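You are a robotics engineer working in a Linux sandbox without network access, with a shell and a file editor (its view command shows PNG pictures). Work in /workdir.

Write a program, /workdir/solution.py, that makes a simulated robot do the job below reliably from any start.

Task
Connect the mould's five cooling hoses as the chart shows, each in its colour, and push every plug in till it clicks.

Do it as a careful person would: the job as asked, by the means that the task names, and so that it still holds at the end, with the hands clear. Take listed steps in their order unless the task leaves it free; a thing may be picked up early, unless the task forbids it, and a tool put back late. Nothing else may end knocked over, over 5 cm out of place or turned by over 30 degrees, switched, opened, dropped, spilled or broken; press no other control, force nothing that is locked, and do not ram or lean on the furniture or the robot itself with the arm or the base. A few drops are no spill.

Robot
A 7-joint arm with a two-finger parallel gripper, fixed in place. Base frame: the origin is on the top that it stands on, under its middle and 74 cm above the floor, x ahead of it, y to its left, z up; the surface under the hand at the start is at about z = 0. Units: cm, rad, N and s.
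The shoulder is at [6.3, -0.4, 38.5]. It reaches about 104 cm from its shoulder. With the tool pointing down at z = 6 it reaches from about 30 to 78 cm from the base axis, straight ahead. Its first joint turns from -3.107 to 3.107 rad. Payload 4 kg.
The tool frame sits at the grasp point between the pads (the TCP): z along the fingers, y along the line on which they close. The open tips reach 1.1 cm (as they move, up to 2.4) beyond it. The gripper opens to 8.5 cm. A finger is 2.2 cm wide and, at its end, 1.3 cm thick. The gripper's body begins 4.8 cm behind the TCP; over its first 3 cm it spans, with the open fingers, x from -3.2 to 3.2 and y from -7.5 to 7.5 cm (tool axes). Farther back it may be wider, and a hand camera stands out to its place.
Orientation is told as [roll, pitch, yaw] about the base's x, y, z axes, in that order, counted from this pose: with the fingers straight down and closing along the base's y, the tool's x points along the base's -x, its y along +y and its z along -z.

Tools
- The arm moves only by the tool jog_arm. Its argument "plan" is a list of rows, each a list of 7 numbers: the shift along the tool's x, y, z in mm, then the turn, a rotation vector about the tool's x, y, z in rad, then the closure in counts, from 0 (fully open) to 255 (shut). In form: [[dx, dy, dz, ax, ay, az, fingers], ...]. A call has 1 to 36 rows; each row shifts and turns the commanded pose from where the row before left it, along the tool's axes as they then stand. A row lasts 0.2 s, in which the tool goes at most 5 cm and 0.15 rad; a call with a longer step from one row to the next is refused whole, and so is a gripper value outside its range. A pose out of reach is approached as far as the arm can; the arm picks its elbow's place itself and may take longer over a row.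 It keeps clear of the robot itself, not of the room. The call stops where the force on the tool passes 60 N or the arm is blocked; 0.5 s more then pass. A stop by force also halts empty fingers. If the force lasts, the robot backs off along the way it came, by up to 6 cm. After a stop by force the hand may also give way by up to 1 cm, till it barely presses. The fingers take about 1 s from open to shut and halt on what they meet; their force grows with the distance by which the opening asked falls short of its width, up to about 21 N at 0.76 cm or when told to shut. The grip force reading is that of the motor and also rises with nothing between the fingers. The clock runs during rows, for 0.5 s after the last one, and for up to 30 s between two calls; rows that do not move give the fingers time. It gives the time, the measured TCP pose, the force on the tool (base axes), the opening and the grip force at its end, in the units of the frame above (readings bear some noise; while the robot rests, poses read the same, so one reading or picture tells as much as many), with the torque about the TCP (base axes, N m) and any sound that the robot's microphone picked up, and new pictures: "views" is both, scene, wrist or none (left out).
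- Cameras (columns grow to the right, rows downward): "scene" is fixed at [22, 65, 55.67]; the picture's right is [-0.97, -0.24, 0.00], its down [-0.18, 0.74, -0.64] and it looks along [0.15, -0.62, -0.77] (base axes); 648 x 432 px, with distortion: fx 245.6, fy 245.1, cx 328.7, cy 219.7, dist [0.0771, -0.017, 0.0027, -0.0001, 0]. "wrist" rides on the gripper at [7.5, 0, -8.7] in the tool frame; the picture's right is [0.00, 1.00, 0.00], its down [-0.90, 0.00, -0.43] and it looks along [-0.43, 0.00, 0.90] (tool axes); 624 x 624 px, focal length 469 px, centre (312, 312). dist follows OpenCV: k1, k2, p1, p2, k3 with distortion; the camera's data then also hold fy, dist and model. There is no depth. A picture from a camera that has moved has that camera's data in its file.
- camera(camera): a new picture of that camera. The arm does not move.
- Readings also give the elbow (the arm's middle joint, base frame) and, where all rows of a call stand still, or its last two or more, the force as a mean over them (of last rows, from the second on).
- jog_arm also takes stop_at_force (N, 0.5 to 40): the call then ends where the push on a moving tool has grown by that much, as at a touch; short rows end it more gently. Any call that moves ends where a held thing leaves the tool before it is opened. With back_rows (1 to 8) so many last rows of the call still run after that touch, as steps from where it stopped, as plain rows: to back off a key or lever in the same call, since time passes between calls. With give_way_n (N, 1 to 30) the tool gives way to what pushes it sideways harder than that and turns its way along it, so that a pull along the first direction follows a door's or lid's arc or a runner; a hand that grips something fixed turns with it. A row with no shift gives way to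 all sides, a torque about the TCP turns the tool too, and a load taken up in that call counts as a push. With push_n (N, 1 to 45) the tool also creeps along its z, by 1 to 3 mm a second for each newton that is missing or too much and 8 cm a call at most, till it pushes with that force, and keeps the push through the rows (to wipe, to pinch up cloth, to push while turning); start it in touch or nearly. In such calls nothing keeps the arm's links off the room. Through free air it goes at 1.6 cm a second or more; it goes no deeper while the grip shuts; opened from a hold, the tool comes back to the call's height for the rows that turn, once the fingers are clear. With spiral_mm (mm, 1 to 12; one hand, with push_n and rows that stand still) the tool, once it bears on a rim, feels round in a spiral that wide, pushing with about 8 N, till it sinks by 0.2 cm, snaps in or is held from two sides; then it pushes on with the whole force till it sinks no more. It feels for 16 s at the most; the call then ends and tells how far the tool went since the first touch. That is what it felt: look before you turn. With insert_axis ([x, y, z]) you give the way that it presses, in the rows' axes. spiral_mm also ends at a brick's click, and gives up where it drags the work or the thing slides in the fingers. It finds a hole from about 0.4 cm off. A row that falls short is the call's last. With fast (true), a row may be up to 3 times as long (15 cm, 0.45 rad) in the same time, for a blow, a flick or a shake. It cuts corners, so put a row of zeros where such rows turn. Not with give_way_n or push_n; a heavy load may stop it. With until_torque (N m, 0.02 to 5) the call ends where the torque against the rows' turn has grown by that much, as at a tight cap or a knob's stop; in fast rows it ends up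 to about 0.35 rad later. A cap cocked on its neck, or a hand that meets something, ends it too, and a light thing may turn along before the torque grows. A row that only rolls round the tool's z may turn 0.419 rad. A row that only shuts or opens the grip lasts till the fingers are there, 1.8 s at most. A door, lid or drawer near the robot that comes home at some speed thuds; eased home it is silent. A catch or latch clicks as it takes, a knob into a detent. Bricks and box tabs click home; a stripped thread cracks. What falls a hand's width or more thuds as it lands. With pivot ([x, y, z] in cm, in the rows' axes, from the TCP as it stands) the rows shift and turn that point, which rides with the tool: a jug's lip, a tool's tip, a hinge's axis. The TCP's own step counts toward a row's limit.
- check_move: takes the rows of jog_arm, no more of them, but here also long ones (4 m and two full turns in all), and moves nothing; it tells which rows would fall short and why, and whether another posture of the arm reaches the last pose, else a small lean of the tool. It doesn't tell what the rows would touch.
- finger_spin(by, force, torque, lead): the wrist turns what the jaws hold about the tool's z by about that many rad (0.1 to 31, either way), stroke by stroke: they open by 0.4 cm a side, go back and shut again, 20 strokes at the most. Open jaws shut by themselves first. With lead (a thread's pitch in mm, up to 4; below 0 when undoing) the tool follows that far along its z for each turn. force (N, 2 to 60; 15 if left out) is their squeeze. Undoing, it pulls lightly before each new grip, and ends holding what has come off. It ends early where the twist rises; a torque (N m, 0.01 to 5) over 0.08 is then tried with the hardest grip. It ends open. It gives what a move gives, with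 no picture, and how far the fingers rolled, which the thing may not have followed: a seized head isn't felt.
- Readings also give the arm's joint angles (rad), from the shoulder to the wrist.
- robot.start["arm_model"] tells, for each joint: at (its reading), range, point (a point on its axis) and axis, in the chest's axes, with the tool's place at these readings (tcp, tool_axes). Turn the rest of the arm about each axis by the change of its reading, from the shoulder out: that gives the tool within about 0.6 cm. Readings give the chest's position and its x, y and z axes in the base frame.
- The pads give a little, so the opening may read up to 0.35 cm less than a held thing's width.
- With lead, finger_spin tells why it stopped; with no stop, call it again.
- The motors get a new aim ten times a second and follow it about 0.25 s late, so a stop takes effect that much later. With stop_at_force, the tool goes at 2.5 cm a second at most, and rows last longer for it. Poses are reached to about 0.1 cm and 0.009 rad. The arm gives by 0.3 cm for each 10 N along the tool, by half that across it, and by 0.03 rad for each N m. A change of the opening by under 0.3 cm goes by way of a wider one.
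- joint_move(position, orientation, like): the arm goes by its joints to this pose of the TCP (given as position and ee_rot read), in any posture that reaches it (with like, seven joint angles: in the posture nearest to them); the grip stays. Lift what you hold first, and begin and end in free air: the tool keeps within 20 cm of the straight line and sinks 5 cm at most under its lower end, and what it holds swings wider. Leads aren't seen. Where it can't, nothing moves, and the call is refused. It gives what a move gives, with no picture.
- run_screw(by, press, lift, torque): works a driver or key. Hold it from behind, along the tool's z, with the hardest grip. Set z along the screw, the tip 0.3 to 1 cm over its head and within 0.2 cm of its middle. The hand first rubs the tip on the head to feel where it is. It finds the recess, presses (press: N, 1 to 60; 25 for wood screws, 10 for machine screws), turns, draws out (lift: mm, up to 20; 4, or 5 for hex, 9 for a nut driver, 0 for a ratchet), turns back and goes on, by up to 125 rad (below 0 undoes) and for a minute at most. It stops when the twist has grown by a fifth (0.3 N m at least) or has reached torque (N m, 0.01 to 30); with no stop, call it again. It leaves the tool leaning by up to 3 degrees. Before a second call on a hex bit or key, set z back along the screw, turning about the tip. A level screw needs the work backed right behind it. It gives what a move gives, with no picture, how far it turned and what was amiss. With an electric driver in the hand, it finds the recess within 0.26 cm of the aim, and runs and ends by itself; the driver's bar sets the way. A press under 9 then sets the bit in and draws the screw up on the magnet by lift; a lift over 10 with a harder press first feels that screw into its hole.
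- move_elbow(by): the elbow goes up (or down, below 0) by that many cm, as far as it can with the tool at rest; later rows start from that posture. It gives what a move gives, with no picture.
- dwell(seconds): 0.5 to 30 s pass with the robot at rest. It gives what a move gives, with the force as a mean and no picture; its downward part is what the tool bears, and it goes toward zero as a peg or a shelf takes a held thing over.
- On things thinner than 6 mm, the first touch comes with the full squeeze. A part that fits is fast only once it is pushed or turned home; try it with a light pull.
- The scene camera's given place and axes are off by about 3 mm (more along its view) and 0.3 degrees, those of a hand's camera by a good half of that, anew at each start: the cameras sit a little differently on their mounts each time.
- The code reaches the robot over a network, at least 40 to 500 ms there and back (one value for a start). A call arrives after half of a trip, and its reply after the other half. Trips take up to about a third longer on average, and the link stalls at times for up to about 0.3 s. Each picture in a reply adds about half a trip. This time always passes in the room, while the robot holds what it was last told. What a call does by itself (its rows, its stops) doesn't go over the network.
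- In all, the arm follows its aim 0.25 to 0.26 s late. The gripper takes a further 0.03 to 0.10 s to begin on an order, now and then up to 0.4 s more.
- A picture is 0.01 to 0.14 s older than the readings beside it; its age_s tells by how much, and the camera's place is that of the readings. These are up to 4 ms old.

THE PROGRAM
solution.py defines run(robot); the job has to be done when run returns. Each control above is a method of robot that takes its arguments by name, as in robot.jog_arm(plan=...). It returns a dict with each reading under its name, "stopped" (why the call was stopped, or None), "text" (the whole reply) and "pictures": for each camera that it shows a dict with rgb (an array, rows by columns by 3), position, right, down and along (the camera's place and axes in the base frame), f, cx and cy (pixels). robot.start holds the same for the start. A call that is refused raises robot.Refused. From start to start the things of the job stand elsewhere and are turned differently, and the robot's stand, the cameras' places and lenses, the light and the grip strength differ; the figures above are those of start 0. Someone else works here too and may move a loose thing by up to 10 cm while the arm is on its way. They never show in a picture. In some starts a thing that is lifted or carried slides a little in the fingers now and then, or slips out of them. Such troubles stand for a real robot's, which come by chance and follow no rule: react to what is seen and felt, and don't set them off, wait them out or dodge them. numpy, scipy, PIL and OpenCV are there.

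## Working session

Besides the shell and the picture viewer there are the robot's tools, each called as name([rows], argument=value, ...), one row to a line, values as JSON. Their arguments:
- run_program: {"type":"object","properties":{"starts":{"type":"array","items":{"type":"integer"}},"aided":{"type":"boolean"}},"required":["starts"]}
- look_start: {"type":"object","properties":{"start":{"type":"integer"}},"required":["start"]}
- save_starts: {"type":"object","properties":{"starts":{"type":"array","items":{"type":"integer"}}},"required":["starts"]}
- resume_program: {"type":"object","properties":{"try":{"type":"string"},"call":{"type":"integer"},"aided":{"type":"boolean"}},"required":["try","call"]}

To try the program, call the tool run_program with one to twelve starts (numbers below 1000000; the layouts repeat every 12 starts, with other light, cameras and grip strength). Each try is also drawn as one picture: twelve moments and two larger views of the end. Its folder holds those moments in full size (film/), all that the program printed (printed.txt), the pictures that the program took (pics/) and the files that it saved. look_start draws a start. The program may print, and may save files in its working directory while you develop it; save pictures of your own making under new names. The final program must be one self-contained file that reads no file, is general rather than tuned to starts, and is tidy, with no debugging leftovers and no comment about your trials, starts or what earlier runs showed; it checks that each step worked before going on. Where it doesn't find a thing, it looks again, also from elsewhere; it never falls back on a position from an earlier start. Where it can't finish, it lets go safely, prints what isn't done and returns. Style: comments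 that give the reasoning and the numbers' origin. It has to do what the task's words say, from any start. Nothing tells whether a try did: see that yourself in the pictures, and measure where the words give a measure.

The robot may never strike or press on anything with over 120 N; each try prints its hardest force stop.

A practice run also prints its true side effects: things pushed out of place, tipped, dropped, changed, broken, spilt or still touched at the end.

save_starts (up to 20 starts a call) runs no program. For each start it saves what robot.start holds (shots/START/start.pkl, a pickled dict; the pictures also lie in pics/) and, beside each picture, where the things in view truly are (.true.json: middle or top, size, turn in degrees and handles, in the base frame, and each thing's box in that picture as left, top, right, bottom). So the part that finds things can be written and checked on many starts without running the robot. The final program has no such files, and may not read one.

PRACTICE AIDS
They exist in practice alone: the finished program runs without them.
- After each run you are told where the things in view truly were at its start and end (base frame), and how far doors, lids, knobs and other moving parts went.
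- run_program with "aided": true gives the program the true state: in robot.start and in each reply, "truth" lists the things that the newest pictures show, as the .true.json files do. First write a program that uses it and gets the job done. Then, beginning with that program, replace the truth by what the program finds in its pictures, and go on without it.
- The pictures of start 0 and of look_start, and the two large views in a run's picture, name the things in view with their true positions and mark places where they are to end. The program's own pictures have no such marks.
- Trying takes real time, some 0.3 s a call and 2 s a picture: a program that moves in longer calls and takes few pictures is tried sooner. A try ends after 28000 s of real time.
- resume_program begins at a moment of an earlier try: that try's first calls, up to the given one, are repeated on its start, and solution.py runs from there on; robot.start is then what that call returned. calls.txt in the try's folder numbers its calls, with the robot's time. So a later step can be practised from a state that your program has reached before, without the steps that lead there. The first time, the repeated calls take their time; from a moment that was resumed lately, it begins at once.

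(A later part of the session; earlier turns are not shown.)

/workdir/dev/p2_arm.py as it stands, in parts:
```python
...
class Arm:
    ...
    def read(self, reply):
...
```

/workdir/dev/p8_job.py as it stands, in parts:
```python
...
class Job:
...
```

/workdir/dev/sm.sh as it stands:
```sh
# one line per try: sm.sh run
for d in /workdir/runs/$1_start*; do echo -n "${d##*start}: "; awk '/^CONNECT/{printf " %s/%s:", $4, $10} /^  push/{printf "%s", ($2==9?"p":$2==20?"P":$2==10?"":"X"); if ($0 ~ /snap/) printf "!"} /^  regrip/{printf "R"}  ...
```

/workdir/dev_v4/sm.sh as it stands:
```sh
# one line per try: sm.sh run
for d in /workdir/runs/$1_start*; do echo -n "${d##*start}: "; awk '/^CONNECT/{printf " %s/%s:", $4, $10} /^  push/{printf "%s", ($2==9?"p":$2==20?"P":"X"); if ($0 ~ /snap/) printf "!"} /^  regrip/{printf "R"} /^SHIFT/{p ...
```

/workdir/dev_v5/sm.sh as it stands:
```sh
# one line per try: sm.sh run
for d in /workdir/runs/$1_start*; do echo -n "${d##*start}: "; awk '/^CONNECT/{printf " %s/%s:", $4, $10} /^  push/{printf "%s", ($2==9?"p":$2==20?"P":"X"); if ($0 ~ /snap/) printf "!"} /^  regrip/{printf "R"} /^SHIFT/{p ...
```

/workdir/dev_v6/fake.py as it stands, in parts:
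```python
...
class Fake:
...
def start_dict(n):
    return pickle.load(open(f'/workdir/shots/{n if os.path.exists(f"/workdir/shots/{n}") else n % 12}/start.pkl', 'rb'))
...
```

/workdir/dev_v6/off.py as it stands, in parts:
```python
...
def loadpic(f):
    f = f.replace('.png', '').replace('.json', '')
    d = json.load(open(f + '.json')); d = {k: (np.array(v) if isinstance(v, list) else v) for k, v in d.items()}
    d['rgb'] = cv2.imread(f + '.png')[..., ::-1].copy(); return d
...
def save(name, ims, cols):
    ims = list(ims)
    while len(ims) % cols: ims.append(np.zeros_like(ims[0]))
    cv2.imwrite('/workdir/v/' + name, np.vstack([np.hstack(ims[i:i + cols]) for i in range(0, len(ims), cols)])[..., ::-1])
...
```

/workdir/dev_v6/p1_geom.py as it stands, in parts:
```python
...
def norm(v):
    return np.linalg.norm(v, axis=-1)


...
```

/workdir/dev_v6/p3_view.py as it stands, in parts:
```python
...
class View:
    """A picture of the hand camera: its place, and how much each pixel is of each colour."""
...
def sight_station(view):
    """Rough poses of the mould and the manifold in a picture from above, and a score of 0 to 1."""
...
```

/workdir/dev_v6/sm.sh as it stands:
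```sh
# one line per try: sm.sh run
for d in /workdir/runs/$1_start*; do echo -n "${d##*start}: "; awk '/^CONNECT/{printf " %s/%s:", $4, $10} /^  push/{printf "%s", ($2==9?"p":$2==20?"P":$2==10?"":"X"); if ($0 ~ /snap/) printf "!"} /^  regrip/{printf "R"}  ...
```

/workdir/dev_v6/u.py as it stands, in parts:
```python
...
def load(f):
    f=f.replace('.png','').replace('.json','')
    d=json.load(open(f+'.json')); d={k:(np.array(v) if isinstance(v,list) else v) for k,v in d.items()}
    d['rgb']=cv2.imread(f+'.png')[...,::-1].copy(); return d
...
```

run_program(starts=[48,49,50,51,52,53,54,55,56,57,58,59])

```text
start 48: the program ran to its end; ended at 1153 s after 509 calls; force stops 0; side effects: none; picture: runs/035_start48/film.png
truly, at the start (base frame, cm): blue hose middle [38.4, 35.4, 0.8]; hose plug middle [61.6, 36.7, 0.8], turned 137.0 degrees; hose plug middle [16.4, 28.3, 1.5], turned -86.0 degrees; red hose middle [34.2, 33.9, 0.5]; hose plug middle [61.7, 32.8, 0.8], turned 160.0 degrees; hose plug middle [6.9, 36.7, 0.8], turned 174.0 degrees; blue hose middle [31.4, 28.6, 0.5]; hose plug middle [54.9, 28.8, 0.8], turned 7.0 degrees; hose plug middle [7.9, 28.9, 0.8], turned -7.0 degrees; black hose middle [36.4, 19.0, 0.5]; hose plug middle [51.9, 18.6, 0.8], turned 5.0 degrees; hose plug middle [20.9, 20.1, 0.8], turned -5.0 degrees; red hose middle [40.8, 21.1, 0.5]; hose plug middle [68.2, 17.8, 0.8], turned 143.0 degrees; hose plug middle [13.5, 24.3, 0.8], turned 180.0 degrees; hose chart middle [62.0, -6.5, 13.3], turned 178.0 degrees
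truly, at the end (base frame, cm): blue hose middle [38.4, 8.0, 21.8]; hose plug middle [50.5, 8.2, 11.6], turned -120.0 degrees; hose plug middle [27.8, 8.2, 9.1], turned 42.0 degrees; red hose middle [33.1, 7.9, 24.0]; hose plug middle [44.5, 8.2, 11.6], turned 30.0 degrees; hose plug middle [22.2, 8.2, 9.1], turned 105.0 degrees; blue hose middle [35.5, 12.4, 22.3]; hose plug middle [44.5, 13.8, 11.6], turned -105.0 degrees; hose plug middle [27.8, 13.8, 9.1], turned 98.0 degrees; black hose middle [53.4, 14.0, 20.1]; hose plug middle [50.5, 13.9, 11.6], turned -53.0 degrees; hose plug middle [55.5, 13.8, 11.6], turned 136.0 degrees; red hose middle [38.5, 11.8, 22.3]; hose plug middle [55.5, 8.2, 11.6], turned -90.0 degrees; hose plug middle [22.2, 13.8, 9.1], turned 36.0 degrees

start 49: the program ran to its end; ended at 1267 s after 589 calls; force stops 0; side effects: none; picture: runs/035_start49/film.png
truly, at the start (base frame, cm): blue hose middle [23.8, 63.5, 0.5]; hose plug middle [42.3, 77.8, 0.8], turned -151.0 degrees; hose plug middle [5.2, 49.3, 0.8], turned -151.0 degrees; red hose middle [15.7, 47.2, 1.0]; hose plug middle [25.4, 72.5, 1.0], turned -101.0 degrees; hose plug middle [0.8, 24.4, 0.8], turned 46.0 degrees; blue hose middle [19.8, 58.1, 0.8]; hose plug middle [32.3, 78.0, 0.8], turned 38.0 degrees; hose plug middle [6.1, 39.2, 0.8], turned 47.0 degrees; black hose middle [26.1, 48.1, 0.5]; hose plug middle [36.1, 60.0, 0.8], turned 113.0 degrees; hose plug middle [15.9, 36.4, 0.8], turned 47.0 degrees; red hose middle [21.1, 48.5, 0.7]; hose plug middle [41.6, 66.7, 0.8], turned 47.0 degrees; hose plug middle [-0.9, 32.0, 0.8], turned 39.0 degrees
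truly, at the end (base frame, cm): blue hose middle [32.6, 37.1, 21.8]; hose plug middle [40.5, 45.0, 11.6], turned 20.0 degrees; hose plug middle [24.5, 29.0, 9.1], turned 151.0 degrees; red hose middle [30.5, 38.5, 22.3]; hose plug middle [44.1, 48.6, 11.6], turned 29.0 degrees; hose plug middle [16.6, 29.0, 9.1], turned 150.0 degrees; blue hose middle [26.3, 38.4, 22.4]; hose plug middle [32.3, 44.8, 11.6], turned 11.0 degrees; hose plug middle [20.5, 33.0, 9.1], turned 150.0 degrees; black hose middle [38.5, 51.2, 20.1]; hose plug middle [36.5, 49.0, 11.6], turned -17.0 degrees; hose plug middle [40.1, 52.5, 11.6], turned -179.0 degrees; red hose middle [29.1, 32.1, 24.0]; hose plug middle [36.3, 40.8, 11.6], turned 69.0 degrees; hose plug middle [20.5, 25.0, 9.1], turned 150.0 degrees

start 50: the program ran to its end; ended at 1432 s after 571 calls; force stops 0; side effects: none; picture: runs/035_start50/film.png
truly, at the start (base frame, cm): blue hose middle [52.5, 45.8, 0.5]; hose plug middle [76.0, 46.8, 0.8], turned 178.0 degrees; hose plug middle [29.0, 45.2, 0.8], turned -167.0 degrees; red hose middle [56.5, 37.5, 0.5]; hose plug middle [83.6, 32.7, 0.8], turned 67.0 degrees; hose plug middle [29.3, 40.2, 0.8], turned 21.0 degrees; blue hose middle [45.4, 34.9, 0.7]; hose plug middle [68.5, 38.9, 0.8], turned -175.0 degrees; hose plug middle [22.3, 31.1, 0.8], turned -14.0 degrees; black hose middle [47.2, 29.4, 0.5]; hose plug middle [62.7, 29.3, 0.8], turned 0.0 degrees; hose plug middle [31.7, 29.4, 0.8], turned 1.0 degrees; red hose middle [55.9, 32.5, 0.7]; hose plug middle [83.3, 30.8, 0.8], turned 80.0 degrees; hose plug middle [28.7, 36.1, 0.8], turned 169.0 degrees
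truly, at the end (base frame, cm): blue hose middle [49.0, 17.6, 21.8]; hose plug middle [60.5, 18.2, 11.6], turned -32.0 degrees; hose plug middle [37.8, 18.2, 9.1], turned 120.0 degrees; red hose middle [48.6, 22.7, 22.0]; hose plug middle [65.5, 18.3, 11.7], turned -76.0 degrees; hose plug middle [32.2, 23.9, 9.1], turned -18.0 degrees; blue hose middle [45.6, 23.5, 22.3]; hose plug middle [54.5, 23.8, 11.6], turned 30.0 degrees; hose plug middle [37.8, 23.9, 9.1], turned -29.0 degrees; black hose middle [63.0, 24.3, 20.0]; hose plug middle [60.5, 23.9, 11.6], turned 51.0 degrees; hose plug middle [65.5, 23.8, 11.6], turned 15.0 degrees; red hose middle [42.9, 17.9, 24.1]; hose plug middle [54.5, 18.2, 11.6], turned -137.0 degrees; hose plug middle [32.2, 18.2, 9.1], turned -135.0 degrees

start 51: the program ran to its end; ended at 1248 s after 581 calls; force stops 0; side effects: none; picture: runs/035_start51/film.png
truly, at the start (base frame, cm): blue hose middle [28.1, 44.4, 0.5]; hose plug middle [44.6, 61.1, 0.8], turned -139.0 degrees; hose plug middle [11.3, 27.9, 0.8], turned -124.0 degrees; red hose middle [39.0, 48.6, 0.5]; hose plug middle [59.1, 67.5, 0.8], turned -151.0 degrees; hose plug middle [18.6, 30.2, 0.8], turned -135.0 degrees; blue hose middle [38.0, 29.4, 0.5]; hose plug middle [55.4, 45.2, 0.8], turned 58.0 degrees; hose plug middle [20.3, 13.9, 0.8], turned -87.0 degrees; black hose middle [46.3, 38.2, 1.0]; hose plug middle [54.8, 51.1, 0.8], turned 50.0 degrees; hose plug middle [36.4, 26.3, 0.9], turned -132.0 degrees; red hose middle [45.4, 43.7, 0.5]; hose plug middle [63.8, 64.1, 0.8], turned 123.0 degrees; hose plug middle [26.4, 23.8, 0.8], turned 61.0 degrees
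truly, at the end (base frame, cm): blue hose middle [49.6, 25.8, 21.8]; hose plug middle [58.2, 34.4, 11.6], turned -60.0 degrees; hose plug middle [42.1, 18.4, 9.1], turned 23.0 degrees; red hose middle [45.2, 23.3, 23.9]; hose plug middle [38.2, 14.4, 9.1], turned 76.0 degrees; hose plug middle [54.0, 30.2, 11.6], turned 180.0 degrees; blue hose middle [44.0, 27.7, 22.4]; hose plug middle [50.0, 34.1, 11.6], turned 8.0 degrees; hose plug middle [38.2, 22.4, 9.1], turned 135.0 degrees; black hose middle [56.2, 40.5, 20.0]; hose plug middle [57.8, 41.9, 11.6], turned -43.0 degrees; hose plug middle [54.2, 38.4, 11.6], turned -164.0 degrees; red hose middle [47.8, 27.6, 22.2]; hose plug middle [61.7, 38.0, 11.6], turned -46.0 degrees; hose plug middle [34.2, 18.4, 9.1], turned 75.0 degrees

start 52: the program ran to its end; ended at 36 s after 19 calls; force stops 0; side effects: none; picture: runs/035_start52/film.png
truly, at the start (base frame, cm): blue hose middle [19.0, 61.3, 0.5]; hose plug middle [35.5, 78.1, 0.8], turned -139.0 degrees; hose plug middle [2.3, 44.8, 0.8], turned -124.0 degrees; red hose middle [16.8, 53.9, 0.5]; hose plug middle [36.1, 73.5, 0.8], turned -146.0 degrees; hose plug middle [-2.8, 34.6, 0.8], turned -133.0 degrees; blue hose middle [29.4, 55.4, 0.8]; hose plug middle [48.2, 69.3, 0.8], turned 42.0 degrees; hose plug middle [9.8, 42.5, 0.8], turned 39.0 degrees; black hose middle [30.0, 52.9, 0.5]; hose plug middle [38.7, 65.7, 0.8], turned 61.0 degrees; hose plug middle [20.1, 40.9, 0.8], turned 46.0 degrees; red hose middle [26.9, 54.0, 0.5]; hose plug middle [45.1, 74.6, 0.8], turned 55.0 degrees; hose plug middle [8.5, 33.7, 0.8], turned 34.0 degrees
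truly, at the end (base frame, cm): blue hose middle [19.0, 61.3, 0.5]; hose plug middle [35.5, 78.1, 0.8], turned -139.0 degrees; hose plug middle [2.3, 44.8, 0.8], turned -124.0 degrees; red hose middle [16.8, 53.9, 0.5]; hose plug middle [36.1, 73.5, 0.8], turned -146.0 degrees; hose plug middle [-2.8, 34.6, 0.8], turned -133.0 degrees; blue hose middle [29.4, 55.4, 0.8]; hose plug middle [48.2, 69.3, 0.8], turned 42.0 degrees; hose plug middle [9.8, 42.5, 0.8], turned 39.0 degrees; black hose middle [30.0, 52.9, 0.5]; hose plug middle [38.7, 65.7, 0.8], turned 61.0 degrees; hose plug middle [20.1, 40.9, 0.8], turned 46.0 degrees; red hose middle [26.9, 54.0, 0.5]; hose plug middle [45.1, 74.6, 0.8], turned 55.0 degrees; hose plug middle [8.5, 33.7, 0.8], turned 34.0 degrees
Giving up: the arm stopped: the arm was blocked (forearm on something outside).
Not done: the blue hose from B to 3.
Not done: the red hose from D to 5.
Not done: the red hose from C to 2.
Not done: the blue hose from A to 6.
Not done: the black hose from 4 to 1.

start 53: the program ran to its end; ended at 1399 s after 601 calls; force stops 0; side effects: none; picture: runs/035_start53/film.png
truly, at the start (base frame, cm): blue hose middle [26.7, 48.5, 0.5]; hose plug middle [43.1, 65.3, 0.8], turned -139.0 degrees; hose plug middle [10.0, 32.0, 0.8], turned -124.0 degrees; red hose middle [35.0, 39.4, 1.0]; hose plug middle [49.5, 62.7, 0.8], turned 52.0 degrees; hose plug middle [18.7, 17.4, 0.8], turned 48.0 degrees; blue hose middle [40.5, 42.3, 0.7]; hose plug middle [59.3, 56.1, 0.8], turned 87.0 degrees; hose plug middle [19.3, 32.6, 0.8], turned 18.0 degrees; black hose middle [41.0, 39.2, 1.0]; hose plug middle [51.2, 51.0, 0.8], turned 142.0 degrees; hose plug middle [30.8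, 27.6, 0.8], turned -44.0 degrees; red hose middle [37.4, 41.2, 0.5]; hose plug middle [56.3, 61.0, 0.8], turned 87.0 degrees; hose plug middle [16.1, 23.9, 0.8], turned 28.0 degrees
truly, at the end (base frame, cm): blue hose middle [43.0, 25.6, 21.8]; hose plug middle [51.1, 34.4, 11.6], turned -60.0 degrees; hose plug middle [35.0, 18.4, 9.1], turned 109.0 degrees; red hose middle [39.9, 29.0, 22.1]; hose plug middle [54.7, 38.0, 11.6], turned -60.0 degrees; hose plug middle [27.1, 18.4, 9.1], turned 1.0 degrees; blue hose middle [37.2, 27.2, 22.4]; hose plug middle [42.9, 34.2, 11.6], turned -135.0 degrees; hose plug middle [31.1, 22.3, 9.1], turned -131.0 degrees; black hose middle [48.5, 40.4, 20.0]; hose plug middle [47.1, 38.4, 11.6], turned 119.0 degrees; hose plug middle [50.7, 41.9, 11.6], turned 60.0 degrees; red hose middle [37.9, 22.6, 23.9]; hose plug middle [31.1, 14.4, 9.1], turned 118.0 degrees; hose plug middle [46.9, 30.2, 11.6], turned 105.0 degrees

start 54: the program ran to its end; ended at 1157 s after 534 calls; force stops 0; side effects: none; picture: runs/035_start54/film.png
truly, at the start (base frame, cm): blue hose middle [13.8, 48.6, 0.5]; hose plug middle [29.7, 65.9, 0.8], turned -137.0 degrees; hose plug middle [-2.4, 31.5, 0.8], turned -121.0 degrees; red hose middle [12.8, 43.4, 0.5]; hose plug middle [31.9, 63.2, 0.8], turned -150.0 degrees; hose plug middle [-6.7, 24.0, 0.8], turned -132.0 degrees; blue hose middle [17.0, 42.4, 0.5]; hose plug middle [33.5, 59.2, 0.8], turned 62.0 degrees; hose plug middle [0.2, 25.9, 0.8], turned -117.0 degrees; black hose middle [22.4, 41.2, 1.0]; hose plug middle [34.7, 50.4, 0.8], turned 37.0 degrees; hose plug middle [8.4, 34.7, 1.4], turned 137.0 degrees; red hose middle [24.8, 44.4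, 0.5]; hose plug middle [42.5, 65.4, 0.8], turned -163.0 degrees; hose plug middle [7.0, 23.4, 0.8], turned -116.0 degrees; hose chart middle [70.4, 46.5, 13.3], turned -115.0 degrees
truly, at the end (base frame, cm): blue hose middle [26.5, 30.9, 22.4]; hose plug middle [32.3, 37.7, 11.6], turned -74.0 degrees; hose plug middle [20.5, 25.9, 9.2], turned -170.0 degrees; red hose middle [28.2, 25.6, 24.1]; hose plug middle [36.2, 33.8, 11.8], turned 14.0 degrees; hose plug middle [20.5, 18.0, 9.1], turned 136.0 degrees; blue hose middle [32.5, 29.0, 21.8]; hose plug middle [40.5, 38.0, 11.6], turned -60.0 degrees; hose plug middle [24.5, 22.0, 9.1], turned 99.0 degrees; black hose middle [38.5, 44.1, 20.1]; hose plug middle [36.5, 42.0, 11.6], turned -19.0 degrees; hose plug middle [40.1, 45.4, 11.6], turned -180.0 degrees; red hose middle [29.2, 32.7, 22.1]; hose plug middle [44.0, 41.5, 11.6], turned -60.0 degrees; hose plug middle [16.6, 22.0, 9.1], turned -15.0 degrees

start 55: the program ran to its end; ended at 1427 s after 656 calls; force stops 0; side effects: none; picture: runs/035_start55/film.png
truly, at the start (base frame, cm): blue hose middle [23.3, 64.5, 0.5]; hose plug middle [40.4, 80.6, 0.8], turned -142.0 degrees; hose plug middle [5.9, 48.7, 0.8], turned -122.0 degrees; red hose middle [18.7, 47.5, 0.9]; hose plug middle [41.6, 61.4, 1.1], turned 170.0 degrees; hose plug middle [0.0, 27.7, 0.8], turned -42.0 degrees; blue hose middle [20.5, 51.3, 0.8]; hose plug middle [37.6, 67.2, 0.8], turned 64.0 degrees; hose plug middle [1.5, 37.7, 0.8], turned 61.0 degrees; black hose middle [26.5, 47.5, 0.5]; hose plug middle [37.0, 58.8, 0.8], turned -89.0 degrees; hose plug middle [15.7, 36.3, 0.8], turned 46.0 degrees; red hose middle [23.8, 47.9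, 0.5]; hose plug middle [41.3, 69.2, 0.8], turned 93.0 degrees; hose plug middle [6.0, 26.9, 0.8], turned 11.0 degrees
truly, at the end (base frame, cm): blue hose middle [36.0, 40.3, 21.8]; hose plug middle [44.0, 48.6, 11.6], turned 7.0 degrees; hose plug middle [28.0, 32.5, 9.1], turned 165.0 degrees; red hose middle [34.0, 42.2, 22.3]; hose plug middle [47.5, 52.2, 11.6], turned 30.0 degrees; hose plug middle [20.1, 32.5, 9.1], turned 150.0 degrees; blue hose middle [29.7, 41.7, 22.4]; hose plug middle [35.8, 48.3, 11.6], turned -105.0 degrees; hose plug middle [24.1, 36.5, 9.1], turned -44.0 degrees; black hose middle [41.9, 54.5, 20.1]; hose plug middle [40.0, 52.6, 11.6], turned -60.0 degrees; hose plug middle [43.7, 56.0, 11.6], turned -179.0 degrees; red hose middle [31.8, 36.0, 24.0]; hose plug middle [39.8, 44.3, 11.6], turned 135.0 degrees; hose plug middle [24.1, 28.6, 9.1], turned 151.0 degrees

start 56: the program ran to its end; ended at 1292 s after 535 calls; force stops 0; side effects: none; picture: runs/035_start56/film.png
truly, at the start (base frame, cm): blue hose middle [53.8, -23.5, 0.5]; hose plug middle [69.5, -40.8, 0.8], turned 123.0 degrees; hose plug middle [39.9, -4.7, 0.8], turned 125.0 degrees; red hose middle [42.0, -13.3, 0.7]; hose plug middle [64.9, -27.7, 0.8], turned 157.0 degrees; hose plug middle [23.5, 6.6, 0.8], turned -157.0 degrees; blue hose middle [36.6, -13.9, 0.5]; hose plug middle [54.4, -29.4, 0.8], turned 134.0 degrees; hose plug middle [19.1, 1.8, 0.8], turned 151.0 degrees; black hose middle [36.9, -22.7, 0.9]; hose plug middle [46.1, -35.2, 0.8], turned -59.0 degrees; hose plug middle [26.9, -10.9, 0.9], turned 133.0 degrees; red hose middle [36.7, -21.1, 0.5]; hose plug middle [57.4, -38.8, 0.8], turned 119.0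 degrees; hose plug middle [14.6, -4.9, 0.8], turned 173.0 degrees
truly, at the end (base frame, cm): blue hose middle [31.3, -26.2, 22.4]; hose plug middle [37.8, -32.2, 11.6], turned -81.0 degrees; hose plug middle [25.9, -20.5, 9.1], turned 46.0 degrees; red hose middle [25.5, -27.6, 24.0]; hose plug middle [33.8, -36.3, 11.6], turned -150.0 degrees; hose plug middle [18.0, -20.5, 9.1], turned -30.0 degrees; blue hose middle [29.4, -32.7, 21.8]; hose plug middle [38.0, -40.5, 11.6], turned -83.0 degrees; hose plug middle [21.9, -24.5, 9.1], turned 46.0 degrees; black hose middle [44.1, -38.5, 20.1]; hose plug middle [42.0, -36.5, 11.6], turned -109.0 degrees; hose plug middle [45.5, -40.1, 11.6], turned 90.0 degrees; red hose middle [31.1, -30.1, 22.3]; hose plug middle [41.5, -44.0, 11.6], turned -150.0 degrees; hose plug middle [21.9, -16.5, 9.1], turned -15.0 degrees

start 57: the program ran to its end; ended at 1162 s after 555 calls; force stops 0; side effects: none; picture: runs/035_start57/film.png
truly, at the start (base frame, cm): blue hose middle [61.3, -32.3, 0.5]; hose plug middle [79.1, -47.7, 0.8], turned 134.0 degrees; hose plug middle [43.8, -16.6, 0.8], turned 151.0 degrees; red hose middle [46.8, -21.4, 0.5]; hose plug middle [65.6, -41.4, 0.8], turned 118.0 degrees; hose plug middle [28.4, -1.0, 0.8], turned 136.0 degrees; blue hose middle [41.9, -30.3, 0.5]; hose plug middle [61.5, -43.2, 0.8], turned 142.0 degrees; hose plug middle [22.4, -17.1, 0.8], turned 159.0 degrees; black hose middle [48.2, -43.7, 0.5]; hose plug middle [39.1, -31.1, 0.8], turned -59.0 degrees; red hose middle [48.6, -30.6, 0.5]; hose plug middle [69.6, -48.4, 0.8], turned 125.0 degrees; hose plug middle [28.0, -12.4, 0.8], turned 142.0 degrees; hose chart middle [31.5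, -72.8, 13.3], turned 138.0 degrees
truly, at the end (base frame, cm): blue hose middle [35.8, -36.6, 22.3]; hose plug middle [29.4, -31.1, 9.1], turned -88.0 degrees; hose plug middle [41.2, -42.9, 11.6], turned 77.0 degrees; red hose middle [34.6, -40.8, 22.3]; hose plug middle [45.0, -54.7, 11.6], turned -135.0 degrees; hose plug middle [25.5, -27.2, 9.1], turned -15.0 degrees; blue hose middle [33.0, -43.2, 21.8]; hose plug middle [41.5, -51.1, 11.6], turned -75.0 degrees; black hose middle [53.2, -52.4, 9.3]; hose plug middle [57.8, -56.0, 0.8], turned -135.0 degrees; hose plug middle [49.0, -50.8, 11.6], turned 87.0 degrees; red hose middle [28.9, -39.0, 24.0]; hose plug middle [37.3, -46.9, 11.6], turned -15.0 degrees; hose plug middle [21.5, -31.1, 9.1], turned 46.0 degrees; hose chart middle [31.5, -72.8, 13.3], turned 138.0 degrees
Looking again: the hose is caught.
Looking again: no plug can be reached.
Looking again: the next hose isn't to be seen.
Giving up: no plug can be reached.
Not done: the black hose from 4 to 1.

start 58: the program ran to its end; ended at 1023 s after 494 calls; force stops 0; side effects: none; picture: runs/035_start58/film.png
truly, at the start (base frame, cm): blue hose middle [61.9, 25.0, 0.5]; hose plug middle [85.4, 25.2, 0.8], turned 176.0 degrees; hose plug middle [38.4, 25.2, 0.8], turned -169.0 degrees; red hose middle [43.7, 22.2, 0.5]; hose plug middle [71.2, 21.9, 0.8], turned 166.0 degrees; hose plug middle [16.2, 23.1, 0.8], turned -179.0 degrees; blue hose middle [47.0, 18.0, 0.5]; hose plug middle [70.5, 18.2, 0.8], turned 176.0 degrees; hose plug middle [23.5, 18.2, 0.8], turned -170.0 degrees; black hose middle [59.5, 13.1, 0.5]; hose plug middle [74.9, 14.7, 0.8], turned 9.0 degrees; hose plug middle [44.0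, 12.4, 0.8], turned -2.0 degrees; red hose middle [49.5, 11.2, 0.5]; hose plug middle [76.9, 12.8, 0.8], turned 166.0 degrees; hose plug middle [22.0, 11.1, 0.8], turned 176.0 degrees
truly, at the end (base frame, cm): blue hose middle [46.2, 4.7, 22.3]; hose plug middle [37.8, 3.9, 9.1], turned -61.0 degrees; hose plug middle [54.5, 3.8, 11.6], turned 120.0 degrees; red hose middle [42.5, -1.5, 24.0]; hose plug middle [54.5, -1.8, 11.6], turned -105.0 degrees; hose plug middle [32.2, -1.8, 9.1], turned 31.0 degrees; blue hose middle [48.7, -2.3, 21.8]; hose plug middle [60.5, -1.8, 11.6], turned -106.0 degrees; hose plug middle [37.8, -1.8, 9.1], turned 104.0 degrees; black hose middle [62.7, 3.5, 20.2]; hose plug middle [65.5, 3.8, 11.6], turned -60.0 degrees; hose plug middle [60.5, 3.9, 11.6], turned 62.0 degrees; red hose middle [48.8, 0.5, 22.3]; hose plug middle [65.5, -1.8, 11.6], turned -30.0 degrees; hose plug middle [32.2, 3.8, 9.1], turned 105.0 degrees

start 59: the program ran to its end; ended at 1119 s after 553 calls; force stops 0; side effects: none; picture: runs/035_start59/film.png
truly, at the start (base frame, cm): blue hose middle [56.6, -10.0, 0.5]; hose plug middle [33.0, -10.0, 0.8], turned -4.0 degrees; hose plug middle [80.1, -10.3, 0.8], turned 11.0 degrees; red hose middle [52.4, 3.2, 0.5]; hose plug middle [24.9, 3.4, 0.8], turned -25.0 degrees; hose plug middle [79.8, 3.8, 0.8], turned -3.0 degrees; blue hose middle [46.1, 7.3, 5.9]; hose plug middle [60.5, -7.5, 0.9], turned 57.0 degrees; black hose middle [53.4, 6.4, 0.5]; hose plug middle [37.9, 7.1, 0.8], turned 179.0 degrees; hose plug middle [68.9, 5.5, 0.8], turned 176.0 degrees; red hose middle [45.3, -1.2, 0.5]; hose plug middle [18.6, -6.8, 0.8], turned 2.0 degrees; hose plug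 middle [72.6, 0.3, 0.8], turned 4.0 degrees
truly, at the end (base frame, cm): blue hose middle [56.2, 17.8, 21.8]; hose plug middle [44.5, 16.8, 11.6], turned 140.0 degrees; hose plug middle [67.2, 16.8, 9.1], turned -74.0 degrees; red hose middle [56.7, 13.8, 22.3]; hose plug middle [39.5, 16.8, 11.6], turned 88.0 degrees; hose plug middle [72.8, 11.1, 9.1], turned -149.0 degrees; blue hose middle [59.4, 10.7, 22.4]; hose plug middle [50.5, 11.2, 11.6], turned -105.0 degrees; hose plug middle [67.2, 11.1, 9.1], turned 30.0 degrees; black hose middle [41.6, 11.1, 20.2]; hose plug middle [39.5, 11.2, 11.6], turned 157.0 degrees; hose plug middle [44.6, 11.2, 11.6], turned -75.0 degrees; red hose middle [61.6, 15.6, 24.0]; hose plug middle [72.8, 16.8, 9.1], turned 150.0 degrees; hose plug middle [50.5, 16.8, 11.6], turned -54.0 degrees
```

```bash
cd /workdir; sh dev/sm.sh 035; cat runs/035_start52/log.txt | cut -c1-300; cat runs/035_start52/calls.txt | cut -c1-330
```

```text
48:  3/45:pP! B/45:pP! D/35:pP! 5/35:pP! 2/12:pP! C/35:pP! 6/45:pP! A/45:pP! shift-black 1/45:pP! 4/45:pP!
49:  D/45:pP! 5/25:pP! B/45:pP! shift-blue 3/45:pP! shift-red C/45:pP! shift-red 2/35:pP! A/45:pP! 6/35:pP! shift-black 1/55:pP! 4/45:pP!
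50:  B/45:pP! 3/45:pP! shift-red(H) D/45:pP! 5/45:pP! shift-red(H) 2/35:pP! C/25:pP! 6/55:pP! A/45:pP! shift-black 1/45:pP! 4/45:pP!
51:  3/45:pP! B/45:pP! 5/45:pP! shift-red D/35:pP! 2/45:pP! C/12:pP! shift-black(H) 1/45:pP! 4/45:pP! A/35:pP! shift-blue 6/35:pP!
52: <S>
53:  3/45:pP! B/45:pP! shift-red(H) 5/45:pP! D/35:pP! 2/45:pP! shift-red C/35:pP! shift-blue(H) 6/45:pP! A/45:pP! shift-black 1/45:pP! 4/45:pP!
54:  3/45:ppP! B/45:pP! D/55:pP! 5/35:pP! 2/45:pP! shift-red C/45:pP! 6/45:pP! A/35:pP! shift-black 1/45:pP! 4/45:pP!
55:  B/45:pP! 3/25:pP! D/45:pP! shift-red shift-red 5/45:pP! C/45:pP! shift-red shift-red shift-red shift-red shift-red 2/25:pP! A/45:pP! 6/45:pP! shift-black 1/45:pP! 4/45:pP!
56:  B/45:pP! 3/45:pP! 5/45:pP! D/45:pP! shift-red(H) 2/45:pP! C/35:pP! 1/45:pP! 4/45:pP! A/45:pP! 6/25:pP!
57:  B/25:pP! 3/35:pP! D/45:pP! 5/35:pP! 2/45:pP! C/35:pP! 6/45:pP! A/45:pP! shift-black(T) 1/0:pP!(T)(T)
58:  3/45:pP! B/45:pP! 5/45:pP! D/45:pP! C/35:pP! shift-red 2/45:pP! 6/45:pP! A/45:pP! 1/12:pP! 4/45:pP!
59:  shift-blue(H) B/45:ppP! 3/45:pppP! 5/45:ppP! D/45:pP! 2/25:pP! C/35:pP! 6/45:ppP! A/45:pP! shift-black 4/45:pP! 1/45:pP!
no way to look from [-23.7   38.26  68.  ]
STOPPED the arm was blocked (forearm on something outside); the commanded pose is now the measured one at 32.5
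GIVING UP the arm stopped: the arm was blocked (forearm on something outside)
END [] cpu 5
1 1.6 s jog_arm
2 3.9 s joint_move
3 5.5 s joint_move
4 6.9 s joint_move
5 7.3 s camera
6 10.3 s joint_move
7 12.0 s joint_move
8 13.8 s joint_move
9 14.1 s camera
10 17.1 s joint_move
11 19.3 s joint_move
12 21.6 s joint_move
13 22.0 s camera
14 24.3 s joint_move
15 26.0 s joint_move
16 27.7 s joint_move
17 28.0 s camera
18 32.5 s joint_move
19 35.5 s joint_move
```

View /workdir/runs/035_start52/film.png

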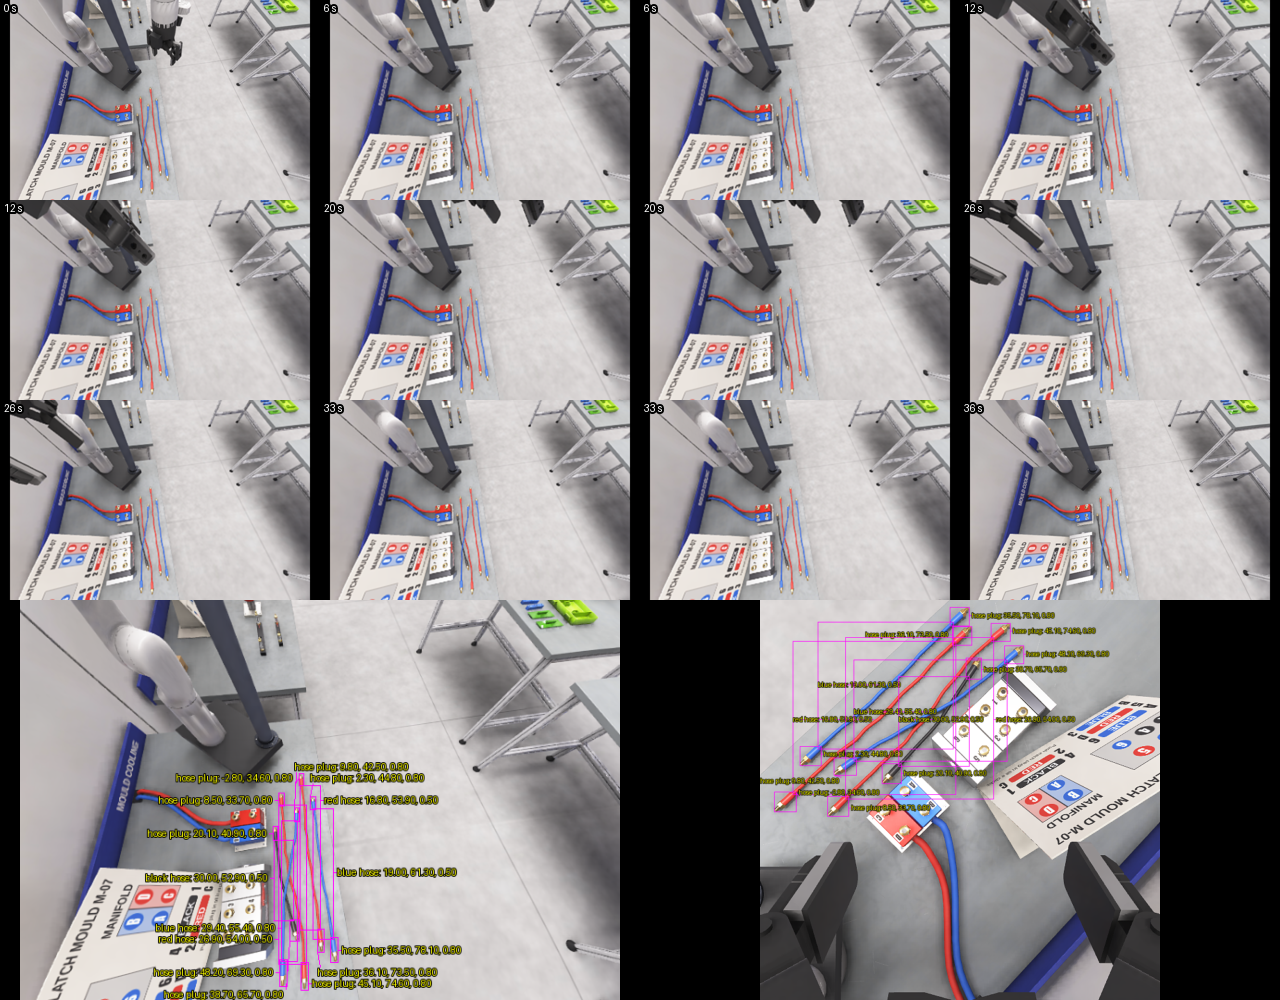

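```bash
cd /workdir; cat dev/off.py; ls runs/035_start52/pics; cat > /tmp/t.py <<'EOF'
exec(open('/workdir/dev/fake.py').read())
job = Job(Fake(start_dict(52), start_dict(52)['joint angles']))
ims=[]
for f in sorted(glob.glob('/workdir/runs/035_start52/pics/*wrist.json')):
    pic = loadpic(f); v = View(pic, job.station.mount, 8.5); r = sight_station(v); print(os.path.basename(f), np.array(pic['position']), np.round(r[0],2), np.round(r[1],2), '%.2f' % r[2])
    ims += [cv2.resize(pic['rgb'], (400,400), interpolation=cv2.INTER_AREA), cv2.resize(np.uint8(np.dstack([v.maps['brass']]*3)*255), (400,400), interpolation=cv2.INTER_AREA)]
save('a.png', ims, 4)
EOF
OMP_NUM_THREADS=1 python3 /tmp/t.py
```

```text
import glob, os, json, types
__name__ = 'offline'
for f in ['p1_geom.py', 'dbg.py'] + sorted(glob.glob('/workdir/dev/p[2-9]*.py')):
    exec(compile(open(os.path.join('/workdir/dev', f)).read(), f, 'exec'))
def loadpic(f):
    f = f.replace('.png', '').replace('.json', '')
    d = json.load(open(f + '.json')); d = {k: (np.array(v) if isinstance(v, list) else v) for k, v in d.items()}
    d['rgb'] = cv2.imread(f + '.png')[..., ::-1].copy(); return d
def start_of(n):
    s = pickle.load(open(f'/workdir/shots/{n}/start.pkl', 'rb')); a = Arm(types.SimpleNamespace(start=s))
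    return a, Mount(a, s['pictures']['wrist'])
def survey_dir(n): return glob.glob(f'/workdir/runs/00[89]_start{n}')[0]
def survey_pics(n): return [loadpic(f) for f in sorted(glob.glob(survey_dir(n) + '/pics/*wrist.png'))[1:]]
def save(name, ims, cols):
    ims = list(ims)
    while len(ims) % cols: ims.append(np.zeros_like(ims[0]))
    cv2.imwrite('/workdir/v/' + name, np.vstack([np.hstack(ims[i:i + cols]) for i in range(0, len(ims), cols)])[..., ::-1])
STA = pickle.load(open('/workdir/dev/station.pkl', 'rb'))
def blocks_of(n):
    mo = STA[n][1]; Rm = spin(UP * mo[2]); o = np.r_[mo[:2], 0]; r = Room(); r.boxes = r.boxes[:1]
    r.add(o + Rm @ [0.7, 0, 4.15], (11.7, 5.8, 4.15), mo[2]); r.add(o + Rm @ [-25, 0, 2.9], (5.6, 5, 2.9), mo[2]); return r.boxes
def true_plugs(T):
    out = []
    for t in T:
        if t['name'].endswith(' hose'):
            for e in np.unique(np.array(t['corners']), axis=0):
                c = [np.array(x['centre']) for x in T if x['name'] == 'hose plug']
                c = sorted(c, key=lambda x: abs(norm(x - e) - 2.5))
                if c and abs(norm(c[0] - e) - 2.5) < 0.2: out.append(Plug(t['name'].split()[0], c[0] - 2.7 * unit(c[0] - e), c[0] - e))
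    return out
def draw(v, hoses, size=480):
    im = (np.clip(v.rgb, 0, 1) * 255).astype(np.uint8).copy()
    for i, h in enumerate(hoses):
        col = [(0, 255, 0), (255, 255, 0), (255, 0, 255), (0, 255, 255), (255, 255, 255)][i % 5]
        cv2.polylines(im, [np.int32(v.project(h.line) * 8)], False, col, 1, cv2.LINE_AA, 3)
        for p in h.plugs: cv2.arrowedLine(im, *[tuple(map(int, x)) for x in v.project(p.at(np.array([0, 5.4])))], col, 1, cv2.LINE_AA, tipLength=.3)
    return cv2.resize(im, (size, size), interpolation=cv2.INTER_AREA)
def check(hoses, TT, tol=.5):
    T = []
    for tt in TT:
        for q in true_plugs(tt):
            if all(q.apart(x) > .3 for x in T): T.append(q)
    pl = [p for h in hoses for p in h.plugs]
    for q in T:
        p = min(pl, key=lambda p: p.apart(q))
        if p.apart(q) > tol: print('  OFF', q.colour, q.at(2.7), p.colour, '%.2f' % p.score, p.at(2.7) - q.at(2.7), '%.0f deg' % np.degrees(np.arccos(min(1, p.axis @ q.axis))))
    C = [(t['name'][:-5], np.array(t['centre'])) for tt in TT for t in tt if t['name'].endswith(' hose')]
    print('  ', [(h.colour, round(float(h.price), 2), [round(float(p.score), 2) for p in h.plugs], round(float(min(norm(resample(h.line, .2) - c).min() for k, c in C if k == h.colour)), 2)) for h in hoses])
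000_scene.json
000_scene.png
000_wrist.json
000_wrist.png
006_wrist.json
006_wrist.png
011_wrist.json
011_wrist.png
016_wrist.json
016_wrist.png
021_wrist.json
021_wrist.png
000_wrist.json [-12.53  45.69  47.59] [39.32 49.99  0.75] [23.59 32.62  0.77] 0.97
006_wrist.json [-4.71 44.74 67.98] [ 3.77 47.47  2.62] [23.72 32.57  2.34] 0.43
011_wrist.json [15.19 42.3  68.  ] [41.09 50.08  0.79] [23.73 32.6   0.77] 0.68
016_wrist.json [-4.64 44.75 67.95] [29.66 64.84  0.91] [16.68 44.61  0.84] 0.20
021_wrist.json [32.07 31.36 67.99] [41.63 50.07  0.79] [24.15 32.7   0.77] 0.78
```

View /workdir/v/a.png

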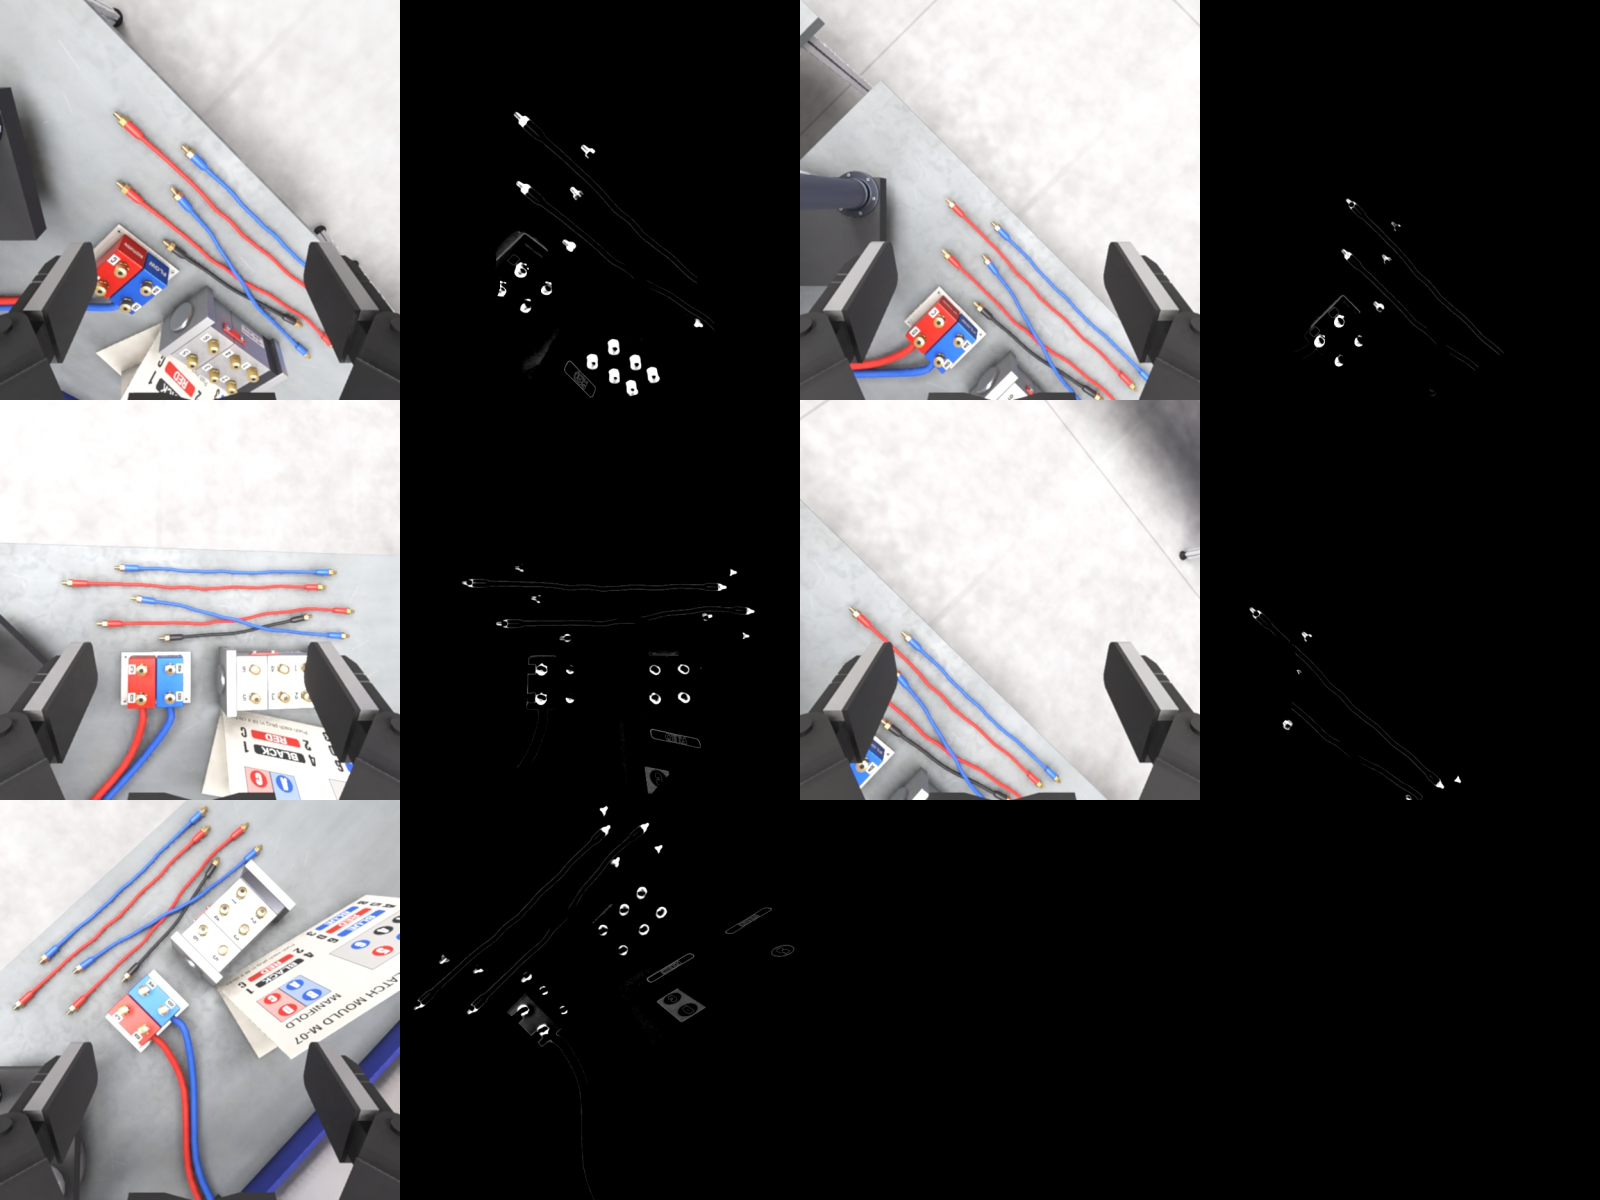

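```bash
cd /workdir; cat > /tmp/t.py <<'EOF'
exec(open('/workdir/dev/fake.py').read())
for d in sorted(glob.glob('/workdir/runs/035_start*')) + sorted(glob.glob('/workdir/runs/031_start*')):
    n = int(d.split('start')[1])
    if not os.path.exists(d + '/survey01.pkl'): continue
    A = pickle.load(open(d + '/survey01.pkl', 'rb')); o, ax, yaw = A['frame']; m = np.mean([A['sockets'][x] for x in 'ABCD'], 0)
    job = Job(Fake(start_dict(n), start_dict(n)['joint angles'])); s = ''
    fs = sorted(glob.glob(d + '/pics/*wrist.json'))[:6]
    for f in fs:
        v = View(loadpic(f), job.station.mount, 8.5); r = sight_station(v)
        s += ' | %.2f %4.1f %4.1f' % (r[2], min(99, norm(np.array(r[0][:2]) - o[:2])), min(99, norm(np.array(r[1][:2]) - m[:2])))
    print(n, s, flush=True)
EOF
OMP_NUM_THREADS=1 python3 /tmp/t.py
```

```text
48  | 0.60  0.3  1.4 | 0.93  0.0  0.3 | 1.00  0.5  0.5 | 0.87  0.3  0.3 | 0.98  0.4  0.4 | 1.00  1.3  0.4
49  | 0.84  0.9  0.1 | 0.74  0.1  0.5 | 0.64  0.4  0.6 | 0.60  0.7  6.1 | 0.42  0.2  0.2 | 0.82  1.0  0.8
50  | 1.00  1.2  0.2 | 0.71  0.2  0.3 | 0.83  0.1  0.4 | 0.84  0.8  0.2 | 0.94  0.2  0.1 | 0.76  0.3  0.3
51  | 0.30 33.4 30.2 | 0.33 28.4 11.9 | 0.98  0.7  0.3 | 1.00  1.7  0.6 | 0.62  0.1  0.2 | 0.84  0.1  0.4
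53  | 0.78  1.4  0.5 | 0.50 25.0 23.0 | 0.94  0.3  0.4 | 1.00  1.4  0.1 | 0.67  0.1  0.3 | 0.81  0.3  0.5
54  | 0.22 11.9 56.2 | 0.87  0.5  0.2 | 1.00  1.6  0.2 | 0.49  0.6  0.1 | 0.73  0.1  0.4 | 1.00  0.9  0.3
55  | 1.00  1.2  0.3 | 0.51  0.9  0.3 | 0.91  0.5  0.3 | 1.00  1.1  0.4 | 0.94  1.1  0.3 | 0.80  0.1  0.3
56  | 0.00 22.1 46.4 | 0.59  1.0  0.5 | 0.74  0.4  0.4 | 0.08 51.4 23.3 | 0.22 20.5 49.4 | 0.84  0.4  0.4
57  | 0.96  1.5  0.1 | 0.77  0.9  0.4 | 0.33  2.3  0.6 | 0.99  0.8  0.4 | 1.00  1.7  0.4 | 0.98  0.8  0.4
58  | 0.47  1.5  2.2 | 0.67  0.4  0.3 | 0.92  0.3  0.3 | 1.00  0.6  0.1 | 0.58  0.2  0.1 | 0.78  0.1  0.6
59  | 0.16 28.0 46.9 | 0.20 21.6 19.6 | 0.00 99.0 99.0 | 0.88  0.4  0.2 | 1.00  0.5  0.1 | 0.75  0.3  0.4
36  | 0.60  0.3  0.4 | 0.94  0.0  0.0 | 1.00  0.2  0.4 | 0.89  0.1  0.1 | 0.99  0.4  0.2 | 1.00  1.0  0.4
37  | 0.99  0.8  0.2 | 0.70  0.4  0.0 | 0.91  0.4  0.2 | 1.00  1.7  0.3 | 0.98  0.6  0.1 | 0.83  0.3  0.2
38  | 0.35 40.4  6.2 | 0.47  1.5  0.3 | 0.78  0.4  0.2 | 0.85  0.9  0.3 | 0.93  1.0  0.2 | 0.78  0.1  0.3
39  | 0.50 25.1 29.0 | 0.34 27.3 14.1 | 0.91  0.5  0.2 | 0.86  0.7  0.2 | 1.00  0.7  0.0 | 0.90  0.2  0.2
40  | 1.00  1.6  0.2 | 0.48  0.5  0.2 | 0.91  0.4  0.4 | 1.00  1.6  0.2 | 0.90  0.7  0.2 | 0.81  0.2  0.4
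41  | 0.87  0.7  0.4 | 0.95  0.1  0.3 | 1.00  1.7  0.2 | 0.59  0.3  0.1 | 0.81  0.2  0.2 | 1.00  0.7  0.2
42  | 0.92  0.7  0.1 | 0.94  0.2  0.4 | 1.00  2.1  0.2 | 0.90  0.5  0.1 | 0.75  0.5  0.1 | 1.00  0.5  0.4
43  | 0.40  0.6 47.1 | 0.93  0.4  0.1 | 1.00  1.8  0.1 | 0.91  0.9  0.2 | 0.79  0.1  0.3 | 0.89  0.9  0.2
44  | 0.57  0.3 47.8 | 0.95  0.1  0.2 | 1.00  1.0  0.2 | 1.00  0.2  0.2 | 0.80  0.3  0.4 | 1.00  0.4  0.1
45  | 0.95  0.9  0.2 | 0.45  0.6  0.1 | 0.16 26.6  7.7 | 0.94  0.2  0.0 | 1.00  1.0  0.2 | 0.94  0.9  0.2
46  | 0.28 20.7 23.5 | 0.43 36.4  0.3 | 0.85  0.3  0.2 | 0.81  1.0  0.4 | 0.98  0.4  0.2 | 0.90  0.1  0.4
47  | 0.79  0.3  0.3 | 0.83  0.4  0.1 | 1.00  0.8  0.4 | 0.99  0.5  0.2 | 0.75  0.4  0.2 | 1.00  0.5  0.2
```

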